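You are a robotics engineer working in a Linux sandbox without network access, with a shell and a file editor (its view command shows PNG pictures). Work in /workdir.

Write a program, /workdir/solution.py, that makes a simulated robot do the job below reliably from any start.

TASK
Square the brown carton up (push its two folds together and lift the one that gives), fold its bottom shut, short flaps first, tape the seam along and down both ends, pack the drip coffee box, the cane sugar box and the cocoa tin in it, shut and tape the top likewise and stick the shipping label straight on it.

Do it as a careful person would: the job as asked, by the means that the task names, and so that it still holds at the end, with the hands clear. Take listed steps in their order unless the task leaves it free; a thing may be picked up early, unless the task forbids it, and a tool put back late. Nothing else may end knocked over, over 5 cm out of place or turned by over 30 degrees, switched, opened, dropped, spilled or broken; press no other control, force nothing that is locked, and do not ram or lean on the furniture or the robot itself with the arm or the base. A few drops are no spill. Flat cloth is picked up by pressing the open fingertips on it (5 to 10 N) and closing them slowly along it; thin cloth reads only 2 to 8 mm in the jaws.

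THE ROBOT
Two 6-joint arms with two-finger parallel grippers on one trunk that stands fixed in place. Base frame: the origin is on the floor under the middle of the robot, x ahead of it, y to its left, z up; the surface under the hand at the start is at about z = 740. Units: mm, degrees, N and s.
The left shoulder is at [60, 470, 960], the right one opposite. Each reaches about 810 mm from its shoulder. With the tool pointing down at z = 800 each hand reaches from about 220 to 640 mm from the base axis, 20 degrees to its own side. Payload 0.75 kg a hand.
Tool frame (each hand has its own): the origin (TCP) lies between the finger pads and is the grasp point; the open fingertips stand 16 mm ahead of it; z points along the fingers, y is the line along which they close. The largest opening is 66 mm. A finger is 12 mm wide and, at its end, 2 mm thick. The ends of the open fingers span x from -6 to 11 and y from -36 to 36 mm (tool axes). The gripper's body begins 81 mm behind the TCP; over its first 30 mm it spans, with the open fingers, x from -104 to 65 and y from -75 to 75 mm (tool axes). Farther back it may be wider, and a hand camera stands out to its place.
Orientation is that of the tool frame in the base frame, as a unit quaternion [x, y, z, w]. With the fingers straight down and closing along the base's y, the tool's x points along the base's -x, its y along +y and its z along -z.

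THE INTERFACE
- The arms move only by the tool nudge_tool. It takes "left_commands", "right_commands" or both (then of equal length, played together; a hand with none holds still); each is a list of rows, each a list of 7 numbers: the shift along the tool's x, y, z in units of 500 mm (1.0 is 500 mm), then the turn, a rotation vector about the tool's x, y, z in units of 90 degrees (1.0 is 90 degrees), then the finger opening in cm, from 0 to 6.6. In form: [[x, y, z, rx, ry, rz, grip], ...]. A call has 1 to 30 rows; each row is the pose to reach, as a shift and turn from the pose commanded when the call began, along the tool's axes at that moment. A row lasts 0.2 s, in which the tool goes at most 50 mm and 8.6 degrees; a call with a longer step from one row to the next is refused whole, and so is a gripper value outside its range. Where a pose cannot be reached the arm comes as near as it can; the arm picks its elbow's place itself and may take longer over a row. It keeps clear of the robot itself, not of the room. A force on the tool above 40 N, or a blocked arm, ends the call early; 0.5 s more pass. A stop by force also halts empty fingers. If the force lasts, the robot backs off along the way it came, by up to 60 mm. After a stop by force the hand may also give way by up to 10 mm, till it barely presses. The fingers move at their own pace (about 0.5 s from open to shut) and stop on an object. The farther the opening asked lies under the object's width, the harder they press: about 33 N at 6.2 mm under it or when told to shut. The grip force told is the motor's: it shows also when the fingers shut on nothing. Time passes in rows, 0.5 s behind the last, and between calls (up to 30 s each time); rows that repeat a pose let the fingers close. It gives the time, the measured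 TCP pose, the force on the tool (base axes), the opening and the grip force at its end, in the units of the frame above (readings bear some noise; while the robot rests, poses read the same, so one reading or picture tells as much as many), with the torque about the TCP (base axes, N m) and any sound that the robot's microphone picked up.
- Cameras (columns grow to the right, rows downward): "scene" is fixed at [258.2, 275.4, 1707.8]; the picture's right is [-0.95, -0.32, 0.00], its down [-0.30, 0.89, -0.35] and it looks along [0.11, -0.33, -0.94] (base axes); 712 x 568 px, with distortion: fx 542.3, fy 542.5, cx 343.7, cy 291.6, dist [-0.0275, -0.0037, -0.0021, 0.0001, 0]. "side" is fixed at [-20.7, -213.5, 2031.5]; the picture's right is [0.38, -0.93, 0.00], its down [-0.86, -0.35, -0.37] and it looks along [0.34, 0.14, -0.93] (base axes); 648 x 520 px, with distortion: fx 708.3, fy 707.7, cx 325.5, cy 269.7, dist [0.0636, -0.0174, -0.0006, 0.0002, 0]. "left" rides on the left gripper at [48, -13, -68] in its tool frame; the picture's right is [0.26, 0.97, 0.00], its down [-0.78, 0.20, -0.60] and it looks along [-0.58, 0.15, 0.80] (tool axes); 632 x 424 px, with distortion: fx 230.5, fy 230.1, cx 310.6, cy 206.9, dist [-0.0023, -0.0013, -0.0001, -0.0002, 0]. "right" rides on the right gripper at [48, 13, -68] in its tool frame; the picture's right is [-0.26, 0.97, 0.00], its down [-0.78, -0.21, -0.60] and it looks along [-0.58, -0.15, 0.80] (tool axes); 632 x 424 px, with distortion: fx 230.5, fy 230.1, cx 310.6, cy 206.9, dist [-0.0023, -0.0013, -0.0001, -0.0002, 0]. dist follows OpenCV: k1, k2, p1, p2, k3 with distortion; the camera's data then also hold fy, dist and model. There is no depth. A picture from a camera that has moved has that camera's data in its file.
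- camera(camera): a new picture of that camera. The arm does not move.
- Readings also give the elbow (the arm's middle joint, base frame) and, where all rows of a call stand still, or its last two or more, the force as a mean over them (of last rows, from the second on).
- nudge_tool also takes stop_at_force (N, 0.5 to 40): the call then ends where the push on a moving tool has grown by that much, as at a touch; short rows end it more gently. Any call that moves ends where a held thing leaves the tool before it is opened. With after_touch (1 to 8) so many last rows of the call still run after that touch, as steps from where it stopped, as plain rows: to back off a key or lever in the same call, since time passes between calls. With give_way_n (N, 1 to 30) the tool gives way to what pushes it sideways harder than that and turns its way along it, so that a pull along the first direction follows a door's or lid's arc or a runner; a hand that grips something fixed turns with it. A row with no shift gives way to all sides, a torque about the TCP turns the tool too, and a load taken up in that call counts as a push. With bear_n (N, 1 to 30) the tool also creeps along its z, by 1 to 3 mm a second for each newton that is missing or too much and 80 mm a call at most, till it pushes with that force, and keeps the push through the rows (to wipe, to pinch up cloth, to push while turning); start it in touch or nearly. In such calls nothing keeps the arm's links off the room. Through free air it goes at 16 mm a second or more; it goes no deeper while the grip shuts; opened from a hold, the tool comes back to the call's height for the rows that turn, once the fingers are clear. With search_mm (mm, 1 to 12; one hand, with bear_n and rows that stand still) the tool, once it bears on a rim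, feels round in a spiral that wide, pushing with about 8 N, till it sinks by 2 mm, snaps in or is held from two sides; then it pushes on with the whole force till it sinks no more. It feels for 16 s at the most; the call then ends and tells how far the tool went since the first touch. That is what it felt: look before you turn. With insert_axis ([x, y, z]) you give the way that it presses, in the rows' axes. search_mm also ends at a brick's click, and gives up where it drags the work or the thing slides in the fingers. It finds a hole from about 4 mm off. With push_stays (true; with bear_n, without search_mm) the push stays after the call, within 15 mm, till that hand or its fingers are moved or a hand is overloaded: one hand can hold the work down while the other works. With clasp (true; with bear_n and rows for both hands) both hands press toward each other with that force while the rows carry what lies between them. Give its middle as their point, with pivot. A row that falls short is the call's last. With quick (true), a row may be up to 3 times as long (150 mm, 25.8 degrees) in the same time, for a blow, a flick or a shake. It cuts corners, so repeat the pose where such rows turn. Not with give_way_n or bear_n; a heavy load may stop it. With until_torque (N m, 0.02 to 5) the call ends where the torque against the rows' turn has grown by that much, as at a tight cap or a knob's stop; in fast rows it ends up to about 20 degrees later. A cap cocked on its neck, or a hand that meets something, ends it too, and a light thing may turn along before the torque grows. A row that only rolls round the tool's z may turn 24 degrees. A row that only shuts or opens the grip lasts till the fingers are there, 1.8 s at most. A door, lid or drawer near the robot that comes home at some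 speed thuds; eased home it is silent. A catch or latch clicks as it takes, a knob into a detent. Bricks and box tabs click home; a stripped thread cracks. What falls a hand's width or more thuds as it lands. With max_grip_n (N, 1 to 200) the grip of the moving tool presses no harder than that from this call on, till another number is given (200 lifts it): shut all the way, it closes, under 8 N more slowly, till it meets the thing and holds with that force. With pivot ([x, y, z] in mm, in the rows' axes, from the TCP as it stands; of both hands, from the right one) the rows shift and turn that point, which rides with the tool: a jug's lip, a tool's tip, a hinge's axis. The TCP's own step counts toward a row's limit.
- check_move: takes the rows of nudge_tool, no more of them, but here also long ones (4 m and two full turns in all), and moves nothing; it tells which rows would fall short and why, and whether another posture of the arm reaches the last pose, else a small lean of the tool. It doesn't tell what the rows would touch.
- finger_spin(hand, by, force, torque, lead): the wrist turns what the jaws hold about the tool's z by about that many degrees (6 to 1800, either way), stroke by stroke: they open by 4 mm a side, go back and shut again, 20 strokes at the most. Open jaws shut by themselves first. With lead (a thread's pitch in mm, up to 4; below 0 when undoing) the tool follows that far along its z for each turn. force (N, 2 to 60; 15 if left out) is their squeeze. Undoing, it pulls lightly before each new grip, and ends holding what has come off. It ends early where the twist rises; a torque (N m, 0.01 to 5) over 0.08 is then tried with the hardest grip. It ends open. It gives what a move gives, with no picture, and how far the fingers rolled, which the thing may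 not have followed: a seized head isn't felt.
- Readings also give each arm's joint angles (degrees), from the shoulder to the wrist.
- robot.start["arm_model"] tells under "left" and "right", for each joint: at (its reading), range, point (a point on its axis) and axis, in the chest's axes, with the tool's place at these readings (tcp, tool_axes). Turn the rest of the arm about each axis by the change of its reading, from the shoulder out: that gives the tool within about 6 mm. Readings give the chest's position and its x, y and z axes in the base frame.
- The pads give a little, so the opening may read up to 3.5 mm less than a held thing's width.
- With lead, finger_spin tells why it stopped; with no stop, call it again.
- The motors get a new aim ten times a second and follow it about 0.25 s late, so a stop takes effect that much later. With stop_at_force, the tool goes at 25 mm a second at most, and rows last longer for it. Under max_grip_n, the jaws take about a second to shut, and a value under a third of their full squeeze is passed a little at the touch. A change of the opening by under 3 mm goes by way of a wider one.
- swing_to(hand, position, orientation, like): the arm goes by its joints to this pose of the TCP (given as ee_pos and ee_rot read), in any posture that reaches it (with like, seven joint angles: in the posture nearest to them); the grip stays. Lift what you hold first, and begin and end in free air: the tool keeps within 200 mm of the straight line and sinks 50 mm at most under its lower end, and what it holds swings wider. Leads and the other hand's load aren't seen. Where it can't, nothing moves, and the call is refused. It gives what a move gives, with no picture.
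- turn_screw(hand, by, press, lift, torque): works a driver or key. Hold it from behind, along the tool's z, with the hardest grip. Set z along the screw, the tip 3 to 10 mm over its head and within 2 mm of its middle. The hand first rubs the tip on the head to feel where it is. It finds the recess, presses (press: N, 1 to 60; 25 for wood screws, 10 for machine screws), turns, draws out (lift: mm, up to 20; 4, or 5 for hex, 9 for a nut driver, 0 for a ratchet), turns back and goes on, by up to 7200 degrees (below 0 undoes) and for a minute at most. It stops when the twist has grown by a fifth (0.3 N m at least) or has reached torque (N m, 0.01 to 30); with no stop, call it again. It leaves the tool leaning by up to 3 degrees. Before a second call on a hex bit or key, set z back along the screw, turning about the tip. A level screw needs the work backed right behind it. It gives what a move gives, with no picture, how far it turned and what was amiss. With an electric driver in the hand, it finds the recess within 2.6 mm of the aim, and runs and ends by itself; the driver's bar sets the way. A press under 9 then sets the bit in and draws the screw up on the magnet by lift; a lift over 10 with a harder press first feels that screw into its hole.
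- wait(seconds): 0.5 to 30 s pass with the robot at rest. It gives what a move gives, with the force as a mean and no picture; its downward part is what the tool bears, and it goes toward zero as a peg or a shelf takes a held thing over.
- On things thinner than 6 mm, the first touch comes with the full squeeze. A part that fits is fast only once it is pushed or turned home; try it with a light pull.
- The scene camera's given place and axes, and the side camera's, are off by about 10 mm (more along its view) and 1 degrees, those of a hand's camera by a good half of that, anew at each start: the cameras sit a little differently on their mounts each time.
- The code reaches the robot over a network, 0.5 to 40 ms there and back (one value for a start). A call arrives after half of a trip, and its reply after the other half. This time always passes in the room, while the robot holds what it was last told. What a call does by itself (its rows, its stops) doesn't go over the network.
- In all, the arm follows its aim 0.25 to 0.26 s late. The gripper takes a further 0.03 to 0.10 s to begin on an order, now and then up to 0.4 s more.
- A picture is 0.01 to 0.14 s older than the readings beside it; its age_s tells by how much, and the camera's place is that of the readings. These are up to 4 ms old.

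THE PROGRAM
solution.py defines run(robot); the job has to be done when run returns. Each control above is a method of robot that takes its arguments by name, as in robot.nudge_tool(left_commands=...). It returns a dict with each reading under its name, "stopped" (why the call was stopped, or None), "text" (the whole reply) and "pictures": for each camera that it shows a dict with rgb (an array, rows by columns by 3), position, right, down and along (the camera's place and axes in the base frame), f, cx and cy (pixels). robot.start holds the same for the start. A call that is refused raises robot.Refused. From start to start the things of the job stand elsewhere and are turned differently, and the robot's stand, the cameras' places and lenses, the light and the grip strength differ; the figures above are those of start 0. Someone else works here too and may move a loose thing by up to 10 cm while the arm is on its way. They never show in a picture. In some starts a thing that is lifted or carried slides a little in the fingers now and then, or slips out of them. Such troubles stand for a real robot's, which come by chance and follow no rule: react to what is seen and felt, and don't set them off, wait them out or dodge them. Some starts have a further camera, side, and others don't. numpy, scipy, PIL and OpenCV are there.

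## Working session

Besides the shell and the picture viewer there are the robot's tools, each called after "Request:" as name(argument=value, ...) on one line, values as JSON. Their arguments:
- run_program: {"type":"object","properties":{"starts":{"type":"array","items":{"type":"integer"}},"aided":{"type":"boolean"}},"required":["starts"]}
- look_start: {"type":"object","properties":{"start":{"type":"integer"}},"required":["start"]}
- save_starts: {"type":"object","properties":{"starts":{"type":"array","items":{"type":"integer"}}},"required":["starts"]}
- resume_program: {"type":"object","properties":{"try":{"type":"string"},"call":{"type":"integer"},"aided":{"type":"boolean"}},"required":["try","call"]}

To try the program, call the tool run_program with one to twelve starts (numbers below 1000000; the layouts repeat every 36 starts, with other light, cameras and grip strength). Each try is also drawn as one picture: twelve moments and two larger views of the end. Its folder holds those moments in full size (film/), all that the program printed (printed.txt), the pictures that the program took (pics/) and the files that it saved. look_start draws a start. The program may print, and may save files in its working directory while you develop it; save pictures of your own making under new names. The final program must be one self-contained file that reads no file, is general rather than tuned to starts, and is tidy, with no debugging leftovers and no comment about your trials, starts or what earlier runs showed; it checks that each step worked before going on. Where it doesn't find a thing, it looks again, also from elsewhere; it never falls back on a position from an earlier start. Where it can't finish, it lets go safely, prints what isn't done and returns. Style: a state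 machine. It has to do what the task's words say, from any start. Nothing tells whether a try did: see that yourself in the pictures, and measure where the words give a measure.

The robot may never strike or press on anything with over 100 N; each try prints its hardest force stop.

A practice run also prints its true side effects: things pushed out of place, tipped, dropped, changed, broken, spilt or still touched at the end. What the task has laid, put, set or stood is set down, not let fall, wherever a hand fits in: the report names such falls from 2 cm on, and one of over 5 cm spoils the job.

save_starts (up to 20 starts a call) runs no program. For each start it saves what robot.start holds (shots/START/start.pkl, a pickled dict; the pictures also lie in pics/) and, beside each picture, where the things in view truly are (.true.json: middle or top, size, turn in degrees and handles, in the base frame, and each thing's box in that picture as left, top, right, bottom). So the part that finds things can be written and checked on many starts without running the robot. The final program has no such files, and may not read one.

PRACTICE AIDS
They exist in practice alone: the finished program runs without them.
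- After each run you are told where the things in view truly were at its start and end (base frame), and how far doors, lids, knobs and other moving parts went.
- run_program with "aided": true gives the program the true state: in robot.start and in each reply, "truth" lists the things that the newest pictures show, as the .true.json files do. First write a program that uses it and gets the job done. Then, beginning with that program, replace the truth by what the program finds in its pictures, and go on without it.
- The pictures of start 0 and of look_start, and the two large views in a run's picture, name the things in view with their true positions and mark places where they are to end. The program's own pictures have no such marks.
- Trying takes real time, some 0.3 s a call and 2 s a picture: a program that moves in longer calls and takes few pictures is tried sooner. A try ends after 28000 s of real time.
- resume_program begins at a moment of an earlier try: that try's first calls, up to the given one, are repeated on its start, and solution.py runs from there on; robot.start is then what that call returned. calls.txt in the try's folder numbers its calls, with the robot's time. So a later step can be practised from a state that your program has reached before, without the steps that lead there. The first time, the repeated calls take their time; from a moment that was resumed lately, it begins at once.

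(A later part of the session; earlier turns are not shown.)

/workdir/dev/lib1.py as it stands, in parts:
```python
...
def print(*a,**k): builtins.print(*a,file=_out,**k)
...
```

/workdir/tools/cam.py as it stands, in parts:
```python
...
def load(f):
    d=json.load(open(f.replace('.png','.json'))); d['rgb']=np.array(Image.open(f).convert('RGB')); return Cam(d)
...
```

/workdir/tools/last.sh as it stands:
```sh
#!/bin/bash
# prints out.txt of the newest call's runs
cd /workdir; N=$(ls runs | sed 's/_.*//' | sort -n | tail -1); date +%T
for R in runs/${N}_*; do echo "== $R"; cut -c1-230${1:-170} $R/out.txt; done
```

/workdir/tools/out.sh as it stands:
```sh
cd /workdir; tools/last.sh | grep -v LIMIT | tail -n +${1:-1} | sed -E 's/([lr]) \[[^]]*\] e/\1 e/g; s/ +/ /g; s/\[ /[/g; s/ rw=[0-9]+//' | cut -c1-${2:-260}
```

```bash
cd /workdir; tools/out.sh 20 190 | grep -v -E '^1[0-3][0-9] (roll|run|settle).*pry [-0-9.]*$' | cut -c1-190
```

```text
106 roll true -120 -48 v -4 psi 144 est -120 -39 want -120 -40 145 4 -1 M -0.75 pry 0.0 rip
109 roll true -121 -25 v -4 psi 144 est -121 -15 want -120 -16 145 4 -1 M -0.84 pry -0.3 rip
110 roll true -120 -18 v -5 psi 143 est -125 -19 want -120 -8 145 4 -1 M -0.83 pry -4.0 rip
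112 roll true -103 14 v -5 psi 148 est -105 15 want -120 8 145 4 -1 M -0.12 pry -4.6 rip
113 upright true -83 22 v 2 psi 105 est -81 26 want -97 19 100 0 0 M 0.03 pry 0.0
118 run true -64 12 v -2 psi 91 est -66 12 want -65 12 90 0 5 M 0.20 pry -0.3 rip
119 run true -38 12 v -2 psi 91 est -43 12 want -42 12 90 0 5 M 0.19 pry -0.3 rip
120 run true -16 12 v -1 psi 91 est -20 12 want -20 12 90 0 5 M 0.18 pry -0.3 rip
 <left off> [300 -102 866] -56.0 90 bbf=90 btf=1 fbf=90 lbf=90 lw=89 rbf=90
[124] pin l e[-1.5 -5.6 10.6] F[2 0 19] r e[-0.6 2.9 -0.3] F[-1 -2 -2] <> [300 -102 866] -56.0 90 bbf=90 btf=1 fbf=90 lbf=90 lw=89 rbf=90
126 run true 9 12 v 1 psi 77 est 4 12 want 5 12 76 0 5 M 0.02 pry -0.3 rip
127 run true 32 12 v 0 psi 61 est 30 12 want 30 12 60 0 5 M -0.22 pry -0.3 rip
128 run true 57 12 v 5 psi 45 est 54 10 want 55 12 44 0 5 M -0.41 pry -0.3 rip
129 run true 78 12 v 8 psi 28 est 78 9 want 78 12 28 0 5 M -0.52 pry 0.0 rip
132 roll true 98 11 v 7 psi 28 est 96 11 want 96 12 28 1 5 M -0.55 pry -0.3 rip
135 round true 129 -6 v 6 psi 29 est 129 -5 want 126 -4 28 0 0 M 0.33 pry 0.0
138 down true 125 -15 v 5 psi 29 est 117 -7 want 120 -9 28 -4 0 M 0.85 pry 0.3
139 down true 123 -30 v 2 psi 31 est 129 -34 want 120 -20 28 -4 0 M 0.70 pry 5.2
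140 down true 125 -41 v -2 psi 30 est 115 -35 want 120 -32 28 -4 0 M 0.78 pry 5.5 rip
141 down true 125 -49 v -3 psi 30 est 120 -44 want 120 -44 28 -4 0 M 0.83 pry 6.1
142 down true 124 -63 v -1 psi 30 est 122 -59 want 120 -56 28 -4 0 M 0.84 pry 7.3
143 cut true 124 -60 v -1 psi 35 est 121 -57 want 120 -56 34 -4 0 M 0.83 pry 8.5
144 cut true 125 -60 v -3 psi 41 est 119 -54 want 120 -56 40 -4 0 M 0.81 pry 8.5
145 cut true 124 -62 v -2 psi 47 est 119 -56 want 120 -56 46 -4 0 M 0.86 pry 8.8
146 cut true 126 -60 v -4 psi 53 est 125 -56 want 120 -56 52 -4 0 M 0.83 pry 10.3 snap
147 away true 165 -58 v -5 psi 53 est 163 -53 want 160 -56 52 0 0 M 0.31 pry 10.3
148 away true 177 67 v -2 psi 71 est 173 72 want 170 70 70 0 0 M 0.20 pry 10.3
 <> [300 -102 866] -56.0 90 bbf=90 btf=1 fbf=90 lbf=90 lw=89 rbf=90
[152] down l e[0.5 -3.3 8.8] F[3 0 -2] r e[-2.4 -0.3 1. ] F[1 1 -1] <> [300 -102 866] -56.0 90 bbf=90 btf=1 fbf=90 lbf=90 lw=89 rbf=90
[153] laid l e[0.4 -3.7 9.8] F[2 -1 -2] r e[0.7 -5.1 1.3] F[-4 -1 1] <> [300 -102 866] -56.0 90 bbf=90 btf=1 fbf=90 lbf=90 lw=89 rbf=90
[154] back l e[0.3 -3.9 10.8] F[1 -2 0] r e[3.9 -0.5 3.3] F[4 1 -2] <> [300 -102 866] -56.0 90 bbf=90 btf=1 fbf=90 lbf=90 lw=89 rbf=90
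{'name': 'red tape gun', 'centre': [465.0, -456.0, 769.0], 'size': [307.0, 125.0, 58.0], 'yaw': 10.0, 'tilt': 0, 'foot_top_z': [740.0, 798.0], 'handles': [[376.0, -488.0, 769.0]]}
[363.6 -59.7 866. ] -55.85641334806225 -56.24399452928997
cross [(30, -135), (16, 160)]
cross [(30, 45), (16, -20)]
[170] clasp l e[-17.7 26.3 14.4] F[-2 1 0] r e[-17.5 10.2 4.2] F[4 2 -2] <> [288 -91 866] -55.0 90 bbf=90 fbf=90 ftf=1 lbf=90 lw=89 rbf=90
[171] carry l e[-23.1 27.2 15.2] F[-2 2 2] r e[-15.4 6.6 1.8] F[-4 0 1] <> [287 -90 866] -56.0 90 bbf=90 btf=1 fbf=90 lbf=90 lw=89 rbf=90
[172] carry l e[-21.5 28. 17. ] F[1 0 -3] r e[-13.2 8.9 0.9] F[-5 -1 2] <> [287 -90 866] -56.0 90 bbf=90 btf=1 fbf=90 lbf=90 lw=89 rbf=90
[173] carry l e[-23. 26.4 18.4] F[2 -2 -3] r e[-13.2 8.9 3.1] F[5 2 -2] <> [288 -90 866] -56.0 90 bbf=90 btf=1 fbf=90 lbf=90 lw=89 rbf=90
[174] carry l e[-25.9 24.2 17.2] F[-2 3 2] r e[-14.9 11.4 1.3] F[-5 -1 1] <> [289 -91 866] -56.0 90 bbf=90 btf=1 fbf=90 lbf=90 lw=89 rbf=90
[175] carry l e[-11.7 8.6 103.5] F[-5 14 36] r e[-12.5 2.9 25.8] F[-2 -7 8] <> [315 -116 866] -47.0 90 bbf=90 fbf=90 ftf=3 lbf=90 lw=89 rbf=90
 <free> [316 -112 866] -48.0 90 bbf=90 fbf=90 lbf=90 lw=89 rbf=90
 <> [316 -112 866] -48.0 90 bbf=90 fbf=90 lbf=90 lw=89 rbf=90
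calls 181 t 279.4
```

```bash
cd /workdir; python3 - <<'E'
import pickle,numpy as np
np.set_printoptions(precision=0,suppress=True)
L=pickle.load(open('runs/044_start120/log.pkl','rb'))
for n,a,r in L:
    if 163<=n<=171: print(n,a['left']['p'],np.array(r.get('left_ee_pos',0)),a['right']['p'],np.array(r.get('right_ee_pos',0)),'|',r['text'][:r['text'].find('time:')][:400].replace('\n',' '))
E
python3 - <<'E'
import pickle,glob,re,collections
C=collections.Counter()
for f in glob.glob('/workdir/runs/0[2-4]*/log.pkl'):
    for n,a,r in pickle.load(open(f,'rb')):
        for l in r['text'].split('\n'):
            if not re.match(r'(time|left_|right_|chest|heard|left joints|right joints)',l): C[re.sub(r'[-\d.]+','#',l)[:200]]+=1
for k,v in C.most_common(30): print(v,k)
E
```

```text
163 [ 486.  240. 1366.] [ 484.  241. 1366.] [ 405. -482.  889.] [ 408. -486.  895.] | 
164 [266.  77. 940.] [266.  77. 941.] [ 405. -482.  889.] [ 408. -486.  895.] | 
165 [266.  77. 940.] [266.  78. 940.] [ 350. -214. 1194.] [ 349. -214. 1196.] | 
166 [266.  77. 940.] [266.  78. 940.] [ 456. -200.  940.] [ 456. -201.  941.] | 
167 [266.  77. 940.] [266.  78. 940.] [ 456. -200.  940.] [ 457. -200.  941.] | 
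168 [268.  75. 870.] [268.  73. 881.] [ 455. -198.  870.] [ 456. -197.  871.] | 
169 [292.  40. 870.] [270.  71. 881.] [ 431. -163.  870.] [ 447. -185.  872.] | 
170 [292.  40. 870.] [274.  66. 884.] [ 431. -163.  870.] [ 415. -152.  874.] | 
171 [315.  50. 921.] [292.  78. 936.] [ 418. -175.  923.] [ 404. -168.  924.] | 
387 taken
124 stops so far: #, the hardest at # N
33 stops so far: #
20 stopped in row # (right hand): the held thing left the tool; the commanded pose is now the measured one
8 stopped in row # (right hand): the force on the tool passed its limit at # N (the readings are from after the stop); the commanded pose is now the measured one
7 stopped in row # (right hand): the arm was blocked; the commanded pose is now the measured one
5 left hand out of reach, approached as far as the arm can: row # (row #: the arm would meet the robot's body; short by # mm and # degrees)
3 right hand out of reach, approached as far as the arm can: row # (row #: joint # at its end (# is at the shoulder); short by # mm and # degrees)
2 stopped in row # (left hand): the held thing left the tool; the commanded pose is now the measured one
1 stopped (right hand): the force on the tool passed its limit at # N (the readings are from after the stop); the commanded pose is now the measured one
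1 stopped in row # (left hand): the arm was blocked; the commanded pose is now the measured one
1 stopped in row # (left hand): the arm was blocked (hand on something outside); the commanded pose is now the measured one
```

```bash
cd /workdir; ls; ls dev tools; wc -l dev/*.py; cat tools/mk.sh; cat dev/lib1.py
```

```text
dev
pics
runs
shots
solution.py
start0
tools
view
dev:
e1.py
e10.py
e11.py
e12.py
e13.py
e14.py
e15.py
e16.py
e2.py
e3.py
e4.py
e5.py
e6.py
e7.py
e8.py
e9.py
lib0.py
lib1.py
plan.py
s1.py
s2.py
s3.py
s4.py
s5.py
t.py

tools:
cam.py
crop.py
dry.py
ends.py
jf.py
jf2.py
jf3.py
last.sh
layout.py
mk.sh
montage.py
out.sh
   23 dev/e1.py
   10 dev/e10.py
    7 dev/e11.py
   15 dev/e12.py
   15 dev/e13.py
   21 dev/e14.py
    7 dev/e15.py
   12 dev/e16.py
   31 dev/e2.py
   63 dev/e3.py
  109 dev/e4.py
   85 dev/e5.py
   15 dev/e6.py
   53 dev/e7.py
   13 dev/e8.py
   14 dev/e9.py
  135 dev/lib0.py
  176 dev/lib1.py
   53 dev/plan.py
   44 dev/s1.py
   57 dev/s2.py
   80 dev/s3.py
   51 dev/s4.py
  124 dev/s5.py
    2 dev/t.py
 1215 total
cd /workdir; cat dev/lib1.py dev/s1.py dev/s2.py dev/plan.py dev/s3.py dev/s4.py dev/s5.py "$@" > solution.py
import re, math, pickle, json, os, builtins
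import numpy as np
import cv2
from scipy.spatial.transform import Rotation as Rot
from scipy.optimize import least_squares
np.set_printoptions(precision=1, suppress=True, linewidth=170)
_out=open('out.txt','a',buffering=1) if 'runs' in os.getcwd() else None
def print(*a,**k): builtins.print(*a,file=_out,**k)
DRY=False
def V(*a): return np.array(a, float)
def unit(v): v=np.asarray(v,float); return v/np.linalg.norm(v)
def rot(axis, deg): return Rot.from_rotvec(unit(axis)*math.radians(deg)).as_matrix()
X,Y,Z=np.eye(3)
def rvec(R): return np.degrees(Rot.from_matrix(R).as_rotvec())
def turn(v): return Rot.from_rotvec(np.radians(v)).as_matrix()
def slerp(A,B,t): return A@turn(rvec(A.T@B)*t)
def cs(a): return math.cos(math.radians(a)),math.sin(math.radians(a))
SH={'left':V(60,470,960),'right':V(60,-470,960)}
SG={'left':-1,'right':1}
LU=math.hypot(300,60); AU=math.degrees(math.atan2(60,300)); LF=300.; LT=199.8
R0=np.column_stack([-Z,Y,X])
LO=V(-175,-104,2,-175,-105,-175); HI=V(175,70,178,175,126,175)
def pitched(head,down,roll=0): return rot(Z,head)@rot(Y,down)@rot(X,roll)@R0
def chain(h,q):
    s=SG[h]; A=rot(Z,s*q[0]); ay=A@Y
    A=A@rot(Y,q[1]); e=SH[h]+A@V(60,0,300)
    A=A@rot(Y,q[2]-90); f=A@X; w=e+LF*f
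    A=A@rot(X,s*q[3]); by=A@Y; A=A@rot(Y,q[4])@rot(X,s*q[5])
    return w+LT*A@X, A@R0, np.array([s*Z,ay,ay,s*f,by,s*A@X]), np.array([SH[h],SH[h],e,w,w,w])
def fk(h,q): return chain(h,q)[:2]
def iks(h,p,R):
    s=SG[h]; w=p-LT*R[:,2]-SH[h]
    q0=math.degrees(math.atan2(w[1],w[0])); r=math.hypot(w[0],w[1]); d=np.linalg.norm(w)
    if d>LU+LF-1 or d<60: return []
    a=math.degrees(math.acos((LU**2+d*d-LF**2)/(2*LU*d))); b=math.degrees(math.acos((LU**2+LF**2-d*d)/(2*LU*LF)))
    q1=90-math.degrees(math.atan2(w[2],r))-a-AU; q2=180-b+AU
    e=Rot.from_matrix((rot(Z,q0)@rot(Y,q1+q2-90)).T@R@R0.T).as_euler('XYX',degrees=True)
    return [V(s*q0,q1,q2,s*k[0],k[1],s*k[2]) for k in (e,V((e[0]+360)%360-180,-e[1],(e[2]+360)%360-180))]
def ik(h,p,R,near):
    c=[near+(q-near+180)%360-180 for q in iks(h,p,R)]
    if not c: raise RuntimeError(f'unreachable {h} {p}')
    return min(c,key=lambda q:np.abs(q-near).sum())
SAG=np.array([[0,0,0,0],[.19,.64,.16,.43],[0,.57,.05,.38],[0,0,.92,0],[0,0,.55,-.16],[0,0,0,0]])/300
FRIC=V(.34,.13,.36,.22,.18,.42); FRIC_LOAD=V(0,.51,.36,0,0,0); GIVE=V(.76,.32,.29,.92,.51,2.)/1000
def joint_model(h,q):
    p,R,ax,pt=chain(h,q); mass=np.array([pt[2],pt[3],p,p+100*R[:,0]])
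    F=np.einsum('jk,jmk->jm',ax,np.cross(mass[None]-pt[:,None],-Z)); F[:,3]-=F[:,2]
    sag=(F*SAG).sum(1)
    return sag,FRIC+FRIC_LOAD*abs(sag),p,R,ax,pt
class Arm:
    def __init__(s,h,r):
        s.h=h; s.q=np.delete(V(*r[h+'_joint angles']),2); s.dir=np.zeros(6); s.g=66.; s.F=np.zeros(3); s.tip=V(0,0,16); s.load=None
        s.p,s.R=fk(h,s.q); s.cmd=(s.p,s.R)
    def command(s,q,F):
        sag,fr,p,R,ax,pt=joint_model(s.h,q)
        tau=(ax*np.cross(p+R@s.tip-pt,F)).sum(1)
        if s.load is not None: tau+=(ax*np.cross(p+R@s.load[0]-pt,s.load[1]*Z)).sum(1)
        return q-sag+fr*s.dir+GIVE*tau
    def step(s,p,R,g,F):
        q=ik(s.h,p,R,s.q); s.dir=np.clip(s.dir+(q-s.q)/.08,-1,1); s.q=q; s.p,s.R,s.g,s.F=p,R,g,F
        s.worst=max(getattr(s,'worst',0),np.linalg.norm(p-LT*R[:,2]-SH[s.h]))
        if (q<LO).any() or (q>HI).any(): print('LIMIT',s.h,q)
        return (*fk(s.h,s.command(q,F)),g)
    def line(s,p=None,R=None,g=None,F=None,step=30,deg=6,n=1,frm=None):
        p0,R_,g0,F0=frm or (s.p,s.R,s.g,s.F)
        p=p0 if p is None else np.asarray(p,float); R=R_ if R is None else R; g=g0 if g is None else g; F=F0 if F is None else np.asarray(F,float)
        n=max(n,math.ceil(max(np.linalg.norm(p-p0)/step,np.linalg.norm(rvec(R_.T@R))/deg,np.linalg.norm(F-F0)/4)))
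        return [(p0+(p-p0)*k/n,slerp(R_,R,k/n),g,F0+(F-F0)*k/n) for k in range(1,n+1)]
    def by(s,d,**k): return s.line(s.p+np.asarray(d,float),**k)
    def to(s,P,R=None,**k):
        R=s.R if R is None else R
        return s.line(np.asarray(P,float)-R@s.tip,R,**k)
    @property
    def P(s): return s.p+s.R@s.tip
class Bot:
    def __init__(s,robot,arms=None):
        s.r=robot; s.last=dict(robot.start); s.n=0; s.pics={}; s.log=[]; s.T={}
        s.arm=arms or {h:Arm(h,s.last) for h in SH}; s.L=s.arm['left']; s.R=s.arm['right']; s.note()
    def note(s):
        t=s.last.get('truth') or []
        if isinstance(t,dict): t=t['things']
        s.now={x['name']:x for x in t}; s.T.update(s.now)
    def pose(s,h): return (s.arm[h].p,s.arm[h].R) if DRY else (V(*s.last[h+'_ee_pos']), Rot.from_quat(s.last[h+'_ee_rot']).as_matrix())
    def at(s,h): p,R=s.pose(h); return p+R@s.arm[h].tip
    def err(s,h): return s.at(h)-s.arm[h].P
    def force(s,h): return V(*s.last[h+'_contact_force'])
    def took(s,r):
        s.n+=1; s.last.update(r); s.pics.update(r.get('pictures') or {}); s.note()
        s.log.append((s.n,{h:dict(a.__dict__) for h,a in s.arm.items()},{k:v for k,v in r.items() if k!='pictures'}))
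        s.heard=getattr(s,'heard',[])+[w.strip() for l in re.findall('heard: (.*)',r['text']) for w in l.split(',')]
        for l in r['text'].split('\n'):
            if re.search('sound|hear|micro',l): 'rip' in l or 'snap' in l or print('   SOUND',l[:120])
        return r
    def play(s,left=None,right=None,**kw):
        paths={h:v for h,v in (('left',left),('right',right)) if v}
        n=max(len(v) for v in paths.values()); rows={h:[] for h in paths}; prev={h:s.arm[h].cmd for h in paths}
        for k in range(n):
            nxt={h:s.arm[h].step(*v[min(k,len(v)-1)]) for h,v in paths.items()}
            m=max(math.ceil(max(np.linalg.norm(nxt[h][0]-prev[h][0])/49,np.linalg.norm(rvec(prev[h][1].T@nxt[h][1]))/8.5,.1)) for h in paths)
            for h in paths:
                rows[h]+=[(prev[h][0]+(nxt[h][0]-prev[h][0])*j/m,slerp(prev[h][1],nxt[h][1],j/m),nxt[h][2]) for j in range(1,m+1)]
            prev=nxt
        return s.send(rows,**kw)
    def send(s,rows,tough=False,**kw):
        n=len(next(iter(rows.values()))); per=math.ceil(n/math.ceil(n/30))
        for i in range(0,n,per):
            a={}
            for h,v in rows.items():
                p0,R_=s.arm[h].cmd
                a[h+'_commands']=[list(map(float,np.r_[R_.T@(p-p0)/500, rvec(R_.T@R)/90, g/10])) for p,R,g in v[i:i+per]]
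                s.arm[h].cmd=v[i:i+per][-1][:2]
            r=s.took(s.r.nudge_tool(**a,**kw))
            if r['stopped']:
                print('STOP',s.n,r['stopped'][:110]); m=re.search(r'row (\d+)',r['stopped']); k=i+(int(m.group(1)) if m else 1)-1
                rest={}
                for h,A in s.arm.items():
                    old=A.cmd; q=np.delete(V(*r[h+'_joint angles']),2); d=A.dir; A.dir=0*d; A.cmd=fk(h,A.command(q,np.zeros(3))); A.dir=d
                    if h not in rows: rest[h]=[(*old,A.g)]
                    elif tough: rest[h]=rows[h][min(k+1,n-1):]
                    else: A.q=q; A.p,A.R=fk(h,q); A.dir=0*d; A.F=np.zeros(3)
                if rest:
                    m=max(map(len,rest.values()))
                    for h,v in rest.items():
                        p0,R_=s.arm[h].cmd; rest[h]=[(p0+(v[0][0]-p0)*t,slerp(R_,v[0][1],t),v[0][2]) for t in(.25,.5,.75)]+v+v[-1:]*(m-len(v))
                    s.send(rest,tough=False,**kw)
                break
        return r
    def go(s,h,P=None,R=None,kw={},**k):
        a=s.arm[h]; return s.play(**{h:a.to(a.P if P is None else P,R,**k)},**kw)
    def by(s,h,d,kw={},**k): return s.play(**{h:s.arm[h].by(d,**k)},**kw)
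    def swing(s,h,P,R,near=None):
        a=s.arm[h]; p=np.asarray(P,float)-R@a.tip
        c=[q for q in iks(h,p,R) if (q>LO+3).all() and (q<HI-3).all()]
        if not c: raise RuntimeError(f'no posture {h} {p} {iks(h,p,R)}')
        q=min(c,key=lambda q:np.abs(q[3:]-(V(0,40,0) if near is None else near)).sum())
        a.dir=np.sign(q-a.q); a.q=q; a.p,a.R,a.F=p,R,np.zeros(3); qc=a.command(q,a.F); a.cmd=fk(h,qc)
        return s.took(s.r.swing_to(hand=h,position=list(map(float,a.cmd[0])),orientation=list(map(float,Rot.from_matrix(a.cmd[1]).as_quat())),like=list(map(float,np.insert(qc,2,0)))))
    def look(s,c): return s.took(s.r.camera(camera=c))['pictures'][c]
    def wait(s,t): return s.took(s.r.wait(seconds=t))
    def show(s,tag='',hs='lr',end='\n'):
        print(f'[{s.n}] {tag}',*[f'{h[0]} {s.at(h)} e{s.err(h)} F{np.round(s.force(h)).astype(int)}' for h in SH if h[0] in hs],end=end)
def cstate(b,tag=''):
    T=b.now; c=T.get('brown carton',{})
    s=' '.join(f"{''.join(w[0] for w in n.split()[2:])}={t['now']:.0f}" for n,t in sorted(T.items()) if 'now' in t and 'carton' in n and (abs(t['now'])>0.6) and 'back wall' not in n)
    print(f' <{tag}>',np.array(c.get('centre',[]),int),c.get('yaw'),c.get('tilt'),s)
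def finish(b):
    if DRY: return
    pickle.dump(b.log,open('log.pkl','wb')); print('calls',b.n,'t',b.last['time'])
def start_no():
    m=re.search(r'start(\d+)',os.getcwd()); return int(m.group(1)) if m else 0
def resume(robot,tryname,n):
    L=pickle.load(open(f'/workdir/runs/{tryname}/log.pkl','rb')); arms={}; T={}
    for k,a,r in L:
        t=r.get('truth') or []
        T.update({x['name']:x for x in (t['things'] if isinstance(t,dict) else t)})
        if k==n:
            for h in SH: arms[h]=Arm.__new__(Arm); arms[h].__dict__.update(a[h])
            break
    b=Bot(robot,arms); b.n=n; b.log=[x for x in L if x[0]<=n]; b.T={**T,**b.T}; return b
def ang(b): return b.T['brown carton left wall']['now']
def geom(b):
    p=V(*b.T['brown carton back wall']['pivot']); q=V(*b.T['brown carton left wall']['pivot'])
    return p, q+unit(q-p)*150
def mv(b,h,P,R,g,near=None):
    b.arm[h].g=g
    if b.pose(h)[0][2]>900: b.swing(h,P,R,near)
    else: b.go(h,P,R)
def low(R,g=0):
    c=[V(x,y,16) for x in(-5,5) for y in(-2-g/2,2+g/2)]; m=min((R@k)[2] for k in c)
    return np.mean([k for k in c if (R@k)[2]<m+.3],0)
def land(b,hs,P,R,g=0):
    for h,p,r in zip(hs,P,R): b.arm[h].tip=low(r,g); mv(b,h,V(*p,790),r,g)
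    b.play(**{h:b.arm[h].to(V(*p,752),step=20,n=4) for h,p in zip(hs,P)})
    b.play(**{h:b.arm[h].to(V(*p,735),step=6) for h,p in zip(hs,P)})
    return {h:b.at(h)[2] for h in hs}
def way(a,P,R,g=None,F=None): return (P-R@a.tip,R,a.g if g is None else g,np.zeros(3) if F is None else np.asarray(F,float))
```

```bash
cd /workdir; cat dev/s1.py dev/s2.py dev/plan.py
```

```text
def toggle(b,f=22):
    pr,pl=geom(b); L,R=b.L,b.R; u=unit((pr-pl)*V(1,1,0)); hd=math.degrees(math.atan2(u[1],u[0]))
    z=land(b,list(SH),[(pl-12*u)[:2],(pr+22*u)[:2]],[pitched(hd,68),pitched(hd+180,58)])
    b.play(L.to(V(*L.P[:2],z['left']-3)),R.to(V(*R.P[:2],z['right']+3)))
    b.play(L.by(6*u,n=3),R.by(-24*u,step=6))
    b.play(L.line(F=f*u),R.line(F=-f*u)); b.show('full',end=''); cstate(b)
    b.by('right',(0,0,24),step=4); b.show('',end=''); cstate(b)
    return u,hd,z
def overbend(b,u,hd,z,top=135,amax=35):
    L,R=b.L,b.R; L.tip=R.tip=V(-5,0,16); th0=ang(b)
    H=L.P*V(1,1,0)+u*211+Z*(z['left']+3.5-1)
    def pose(th,al,pl,pr,f):
        ca,sa=cs(al); cb,sb=cs(th-al); A=H+210*(-u*ca+Z*sa); B=H+150*(u*cb+Z*sb); d=unit(B-A); e=1+3*min(th,90)/90
        return way(L,A-e*d,pitched(hd,pl),F=f*d),way(R,B+e*d,pitched(hd+180,pr),F=-f*d)
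    I=np.interp
    ths=np.arange(th0+4,top+1,4.); path=[pose(t,I(t,[50,top],[0,amax]),I(t,[15,60,top],[68,45,15]),I(t,[30,top],[58,30]),I(t,[10,25,45,90,135],[17,12,10,5,4])) for t in ths]
    for i in range(0,len(path),5):
        b.play(*map(list,zip(*path[i:i+5]))); b.show('%.0f'%ths[i:i+5][-1],end=''); cstate(b)
    b.wait(5)
    ths=np.arange(top-4,89,-4.); path=[pose(t,I(t,[94,top],[0,amax]),I(t,[100,top],[42,15]),30,I(t,[90,135],[0,4])) for t in ths]
    for i in range(0,len(path),6):
        b.play(*map(list,zip(*path[i:i+6]))); b.show('%.0f'%ths[i:i+6][-1],end=''); cstate(b)
    b.play(L.by(-40*u+25*Z,F=(0,0,0),step=10),R.by(50*u,F=(0,0,0),step=10)); cstate(b,'free')
def tube(b):
    """centre of the carton and axes: u along the front wall to the right, w toward the bottom flaps"""
    T=b.T; p=V(*T['brown carton back wall']['pivot']); q=V(*T['brown carton left wall']['pivot']); u=unit(p-q)
    a=V(*T['brown carton left wall']['axis']); c=V(*T['brown carton left wall']['centre'])+u*106.7
    return c,u,unit(a)
def clasp(b,c,u,r0,p0=30,f=7):
    L,R=b.L,b.R; L.tip=R.tip=V(0,0,16); hd=math.degrees(math.atan2(u[1],u[0]))
    RL,RR=pitched(hd,p0,r0),pitched(hd+180,p0,-r0)
    b.play(L.to(c-u*150,RL,g=66),R.to(c+u*150,RR,g=66))
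    b.play(L.to(c-u*110,step=12),R.to(c+u*110,step=12)); b.play(L.line(F=f*u),R.line(F=-f*u)); b.show('clasp',end=''); cstate(b)
def carry(b,keys,f=7):
    """keys: (centre, heading, roll, pitch)"""
    L,R=b.L,b.R; P=[]
    for a,e in zip(keys,keys[1:]):
        n=math.ceil(max(np.linalg.norm(e[0]-a[0])/20,*[abs(e[k]-a[k])/5 for k in(1,2,3)],1))
        for k in range(1,n+1):
            c,hd,r,p=[x+(y-x)*k/n for x,y in zip(a,e)]; u=V(*cs(hd),0); tilt=p*math.cos(math.radians(r))
            P.append((way(L,c-110*u,pitched(hd,0,r)@rot(Y,tilt),F=f*u),way(R,c+110*u,pitched(hd+180,0,-r)@rot(Y,tilt),F=-f*u)))
    b.play(*map(list,zip(*P))); b.show('carry',end=''); cstate(b)
def letgo(b,u):
    L,R=b.L,b.R; b.play(L.line(F=(0,0,0))+L.by(-35*u,F=(0,0,0),step=12),R.line(F=(0,0,0))+R.by(35*u,F=(0,0,0),step=12)); cstate(b,'free')
def frame(b):
    """centre, u (along the long walls), v (front to back), w (toward the bottom flaps)"""
    T=b.T; p=V(*T['brown carton back wall']['pivot']); q=V(*T['brown carton left wall']['pivot']); u=unit(p-q)
    w=unit(V(*T['brown carton left wall']['axis'])); v=unit(q-V(*T['brown carton left wall']['centre'])-1.75*u)
    return (p+q)/2-75*v,u,v,w
def head(u): return math.degrees(math.atan2(u[1],u[0]))
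def clasp2(b,c,hd,r0,p0,f,g,ro=0,e=108):
    L,R=b.L,b.R; L.tip=R.tip=V(0,0,16); u=V(*cs(hd),0); tilt=p0*math.cos(math.radians(r0))
    RL,RR=pitched(hd,0,r0)@rot(Y,tilt),pitched(hd+180,0,-r0)@rot(Y,tilt)@rot(Z,ro)
    b.play(L.to(c-u*150,RL,g=g),R.to(c+u*150,RR,g=g))
    b.play(L.to(c-u*e,step=12),R.to(c+u*e,step=12)); b.play(L.line(F=f*u),R.line(F=-f*u)); b.show('clasp',end=''); cstate(b)
def carry2(b,keys,f,ro=0,e=108):
    L,R=b.L,b.R; P=[]
    for a,z in zip(keys,keys[1:]):
        n=math.ceil(max(np.linalg.norm(z[0]-a[0])/20,*[abs(z[k]-a[k])/5 for k in(1,2,3)],1))
        for k in range(1,n+1):
            c,hd,r,p=[x+(y-x)*k/n for x,y in zip(a,z)]; u=V(*cs(hd),0); tilt=p*math.cos(math.radians(r))
            P.append((way(L,c-e*u,pitched(hd,0,r)@rot(Y,tilt),F=f*u),way(R,c+e*u,pitched(hd+180,0,-r)@rot(Y,tilt)@rot(Z,ro),F=-f*u)))
    b.play(*map(list,zip(*P))); b.show('carry',end=''); cstate(b)
I=np.interp
def shortflaps(b,c,u,zh,reps,r=50,g=66):
    L,R=b.L,b.R; L.tip=R.tip=V(0,0,16); hd=head(u)
    def pose(th,off=0,f=3):
        co,si=cs(th); p=I(th,[0,90,140,165],[30,45,66,85]); out=[]
        for a,sg,h,ro in((L,-1,hd,-180),(R,1,hd+180,180)):
            n=sg*u*co+Z*si; P=c*V(1,1,0)+sg*u*(106.7-r*si)+Z*(zh+r*co)+n*(4+off)
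            out.append(way(a,P,pitched(h,p,ro),g,-f*n))
        return out
    s=pose(0,40,0)
    b.play(L.by(-u*20)+L.line(*s[0],frm=(L.p-u*20,L.R,L.g,L.F)),R.by(u*20)+R.line(*s[1],frm=(R.p+u*20,R.R,R.g,R.F)))
    s=pose(0,3,0); b.play(L.line(*s[0],step=12),R.line(*s[1],step=12)); b.show('at',end=''); cstate(b)
    th=0
    for top,dwell in reps:
        b.play(*map(list,zip(*[pose(t,0,min(4,t/15)) for t in np.linspace(th+5,top,int((top-th)/7))]))); b.show('%.0f'%top,end=''); cstate(b)
        if th==0: b.look('side')
        for k in range(0,dwell,30): b.wait(min(30,dwell-k))
        cstate(b,'held %d'%dwell); th=60
        b.play(*map(list,zip(*[pose(t,0,0) for t in np.arange(top-10,th-1,-10)]))); cstate(b,'free'); b.wait(10); cstate(b,'10s')
    b.play(L.by(50*Z-30*u),R.by(50*Z+30*u)); cstate(b,'free')
def longflaps(b,c,u,zh,r=55,press=10):
    L,R=b.L,b.R; L.tip=R.tip=V(0,0,16); hd=head(u); v=-np.cross(Z,u); c=c*V(1,1,0)+zh*Z
    def pose(th,off=0,f=3):
        co,si=cs(th); out=[]
        for a,sg,h,ro in((L,1,hd,-180),(R,-1,hd+180,180)):
            n=sg*v*co+Z*si; P=c+sg*v*(76.7-r*si)+Z*r*co+n*(4+off)+sg*u*I(th,[20,80],[10,-18])
            out.append(way(a,P,pitched(h+I(th,[0,60],[5,0]),38,ro),0,-f*n))
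        return out
    s=pose(0,25,0); up=[(x[0]+Z*35,*x[1:]) for x in s]
    b.play(L.line(*up[0]),R.line(*up[1])); b.play(L.line(*s[0]),R.line(*s[1])); b.show('at',end=''); cstate(b)
    s=pose(0,8,0); b.play(L.line(*s[0],step=12),R.line(*s[1],step=12)); b.show('at',end=''); cstate(b)
    ths=list(np.arange(7.5,91,7.5))
    for i in range(0,len(ths),3):
        b.play(*map(list,zip(*[pose(t,I(t,[0,30],[8,0]),min(4,t/10)) for t in ths[i:i+3]]))); b.show('%.0f'%ths[i:i+3][-1],end=''); cstate(b)
    b.play(right=R.line(F=-8*Z)); b.look('side'); b.wait(3); cstate(b)
    b.play(L.to(c+v*55+Z*75-u*20,F=(0,0,0))); cstate(b,'left off')
    b.play(L.to(c+v*28+Z*75-u*55,g=66)); b.play(L.to(c+v*28+Z*40-u*55,step=12)); b.play(L.to(c+Z*5-u*55,step=8)); b.play(L.line(F=-press*Z)); b.show('hold',end=''); cstate(b)
    b.play(right=R.by(50*Z+40*u,F=(0,0,0))); b.show('hold',end=''); cstate(b)
HAND=np.array([[0,0,16],[0,36,16],[0,-36,16],[0,75,-90],[0,-75,-90],[-104,0,-100],[65,0,-85],[0,0,-200]],float)
def dense(path,deg=8,mm=40):
    out=[path[0][:2]]
    for a,e in zip(path,path[1:]):
        n=math.ceil(max(np.linalg.norm(e[0]-a[0])/mm,np.linalg.norm(rvec(a[1].T@e[1]))/deg,1e-3))
        out+=[(a[0]+(e[0]-a[0])*k/n,slerp(a[1],e[1],k/n)) for k in range(1,n+1)]
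    return out
def room(h,path,q):
    """least distance (degrees, or 2 mm of reach) from a limit along a path begun in posture q"""
    m=30.
    for p,R in dense(path):
        d=LU+LF-np.linalg.norm(p-LT*R[:,2]-SH[h])
        if d<2: return -100+d
        n=ik(h,p,R,q); m=min(m,d/2,(n-LO).min(),(HI-n).min(),45-abs(n-q).max()); q=n
    return m
def posture(h,paths,now=None):
    """the path and the first posture with the most room; earlier paths are preferred"""
    best=(-999,paths[0],None)
    for i,path in enumerate(paths):
        for q in iks(h,*path[0][:2]):
            m=min(room(h,path,q),14)-i*.5-(0 if now is None else abs(q-now).max()/200)
            if m>best[0]: best=(m,path,q)
    if best[0]<0: print('NO ROOM',h,best[0],best[2])
    if best[2] is None: raise RuntimeError(f'out of reach {h} {paths[0][0][0]}')
    return best[1],best[2]
def clear(b,h,q0,q1):
    for t in np.linspace(0,1,25)[1:-1]:
        p,R=fk(h,q0+(q1-q0)*t); P=p+HAND@R.T
        if P[:,2].min()<min(845,fk(h,q0)[0][2]-30,fk(h,q1)[0][2]-30): b.why=('low',t,P[P[:,2].argmin()]); return False
        for c,hd,size,top in getattr(b,'things',[]):
            Q=(P-c)@rot(Z,hd)
            if ((abs(Q[:,0])<size[0]+12)&(abs(Q[:,1])<size[1]+12)&(P[:,2]<top+12)).any(): b.why=('thing',t,P[0]); return False
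    return True
def joints(b,h,q):
    a=b.arm[h]; a.dir=np.sign(q-a.q); a.q=q; a.p,a.R=fk(h,q); a.F=np.zeros(3); qc=a.command(q,a.F); a.cmd=fk(h,qc)
    return b.took(b.r.swing_to(hand=h,position=list(map(float,a.cmd[0])),orientation=list(map(float,Rot.from_matrix(a.cmd[1]).as_quat())),like=list(map(float,np.insert(qc,2,0)))))
def travel(b,h,q):
    a=b.arm[h]
    if not (abs(q-a.q).max()<70 and clear(b,h,a.q,q)):
        up=lambda w:np.r_[25,-12,88,w[3:]]
        for via in ([np.r_[up(q)[:3],(q+a.q)[3:]/2]],[up(a.q),up(q)]):
            s=[a.q,*via,q]
            if all(clear(b,h,x,y) for x,y in zip(s,s[1:])): break
        else: print('NOT CLEAR',h,b.why,a.q,q)
        for x in via: joints(b,h,x)
    joints(b,h,q)
def enter(b,left=None,right=None):
    """choose among the paths offered for each hand, and bring the hand to its beginning"""
    out=[]
    for h,paths in(('left',left),('right',right)):
        if paths is None: continue
        path,q=posture(h,paths,b.arm[h].q); travel(b,h,q); out.append(path)
    return out
```

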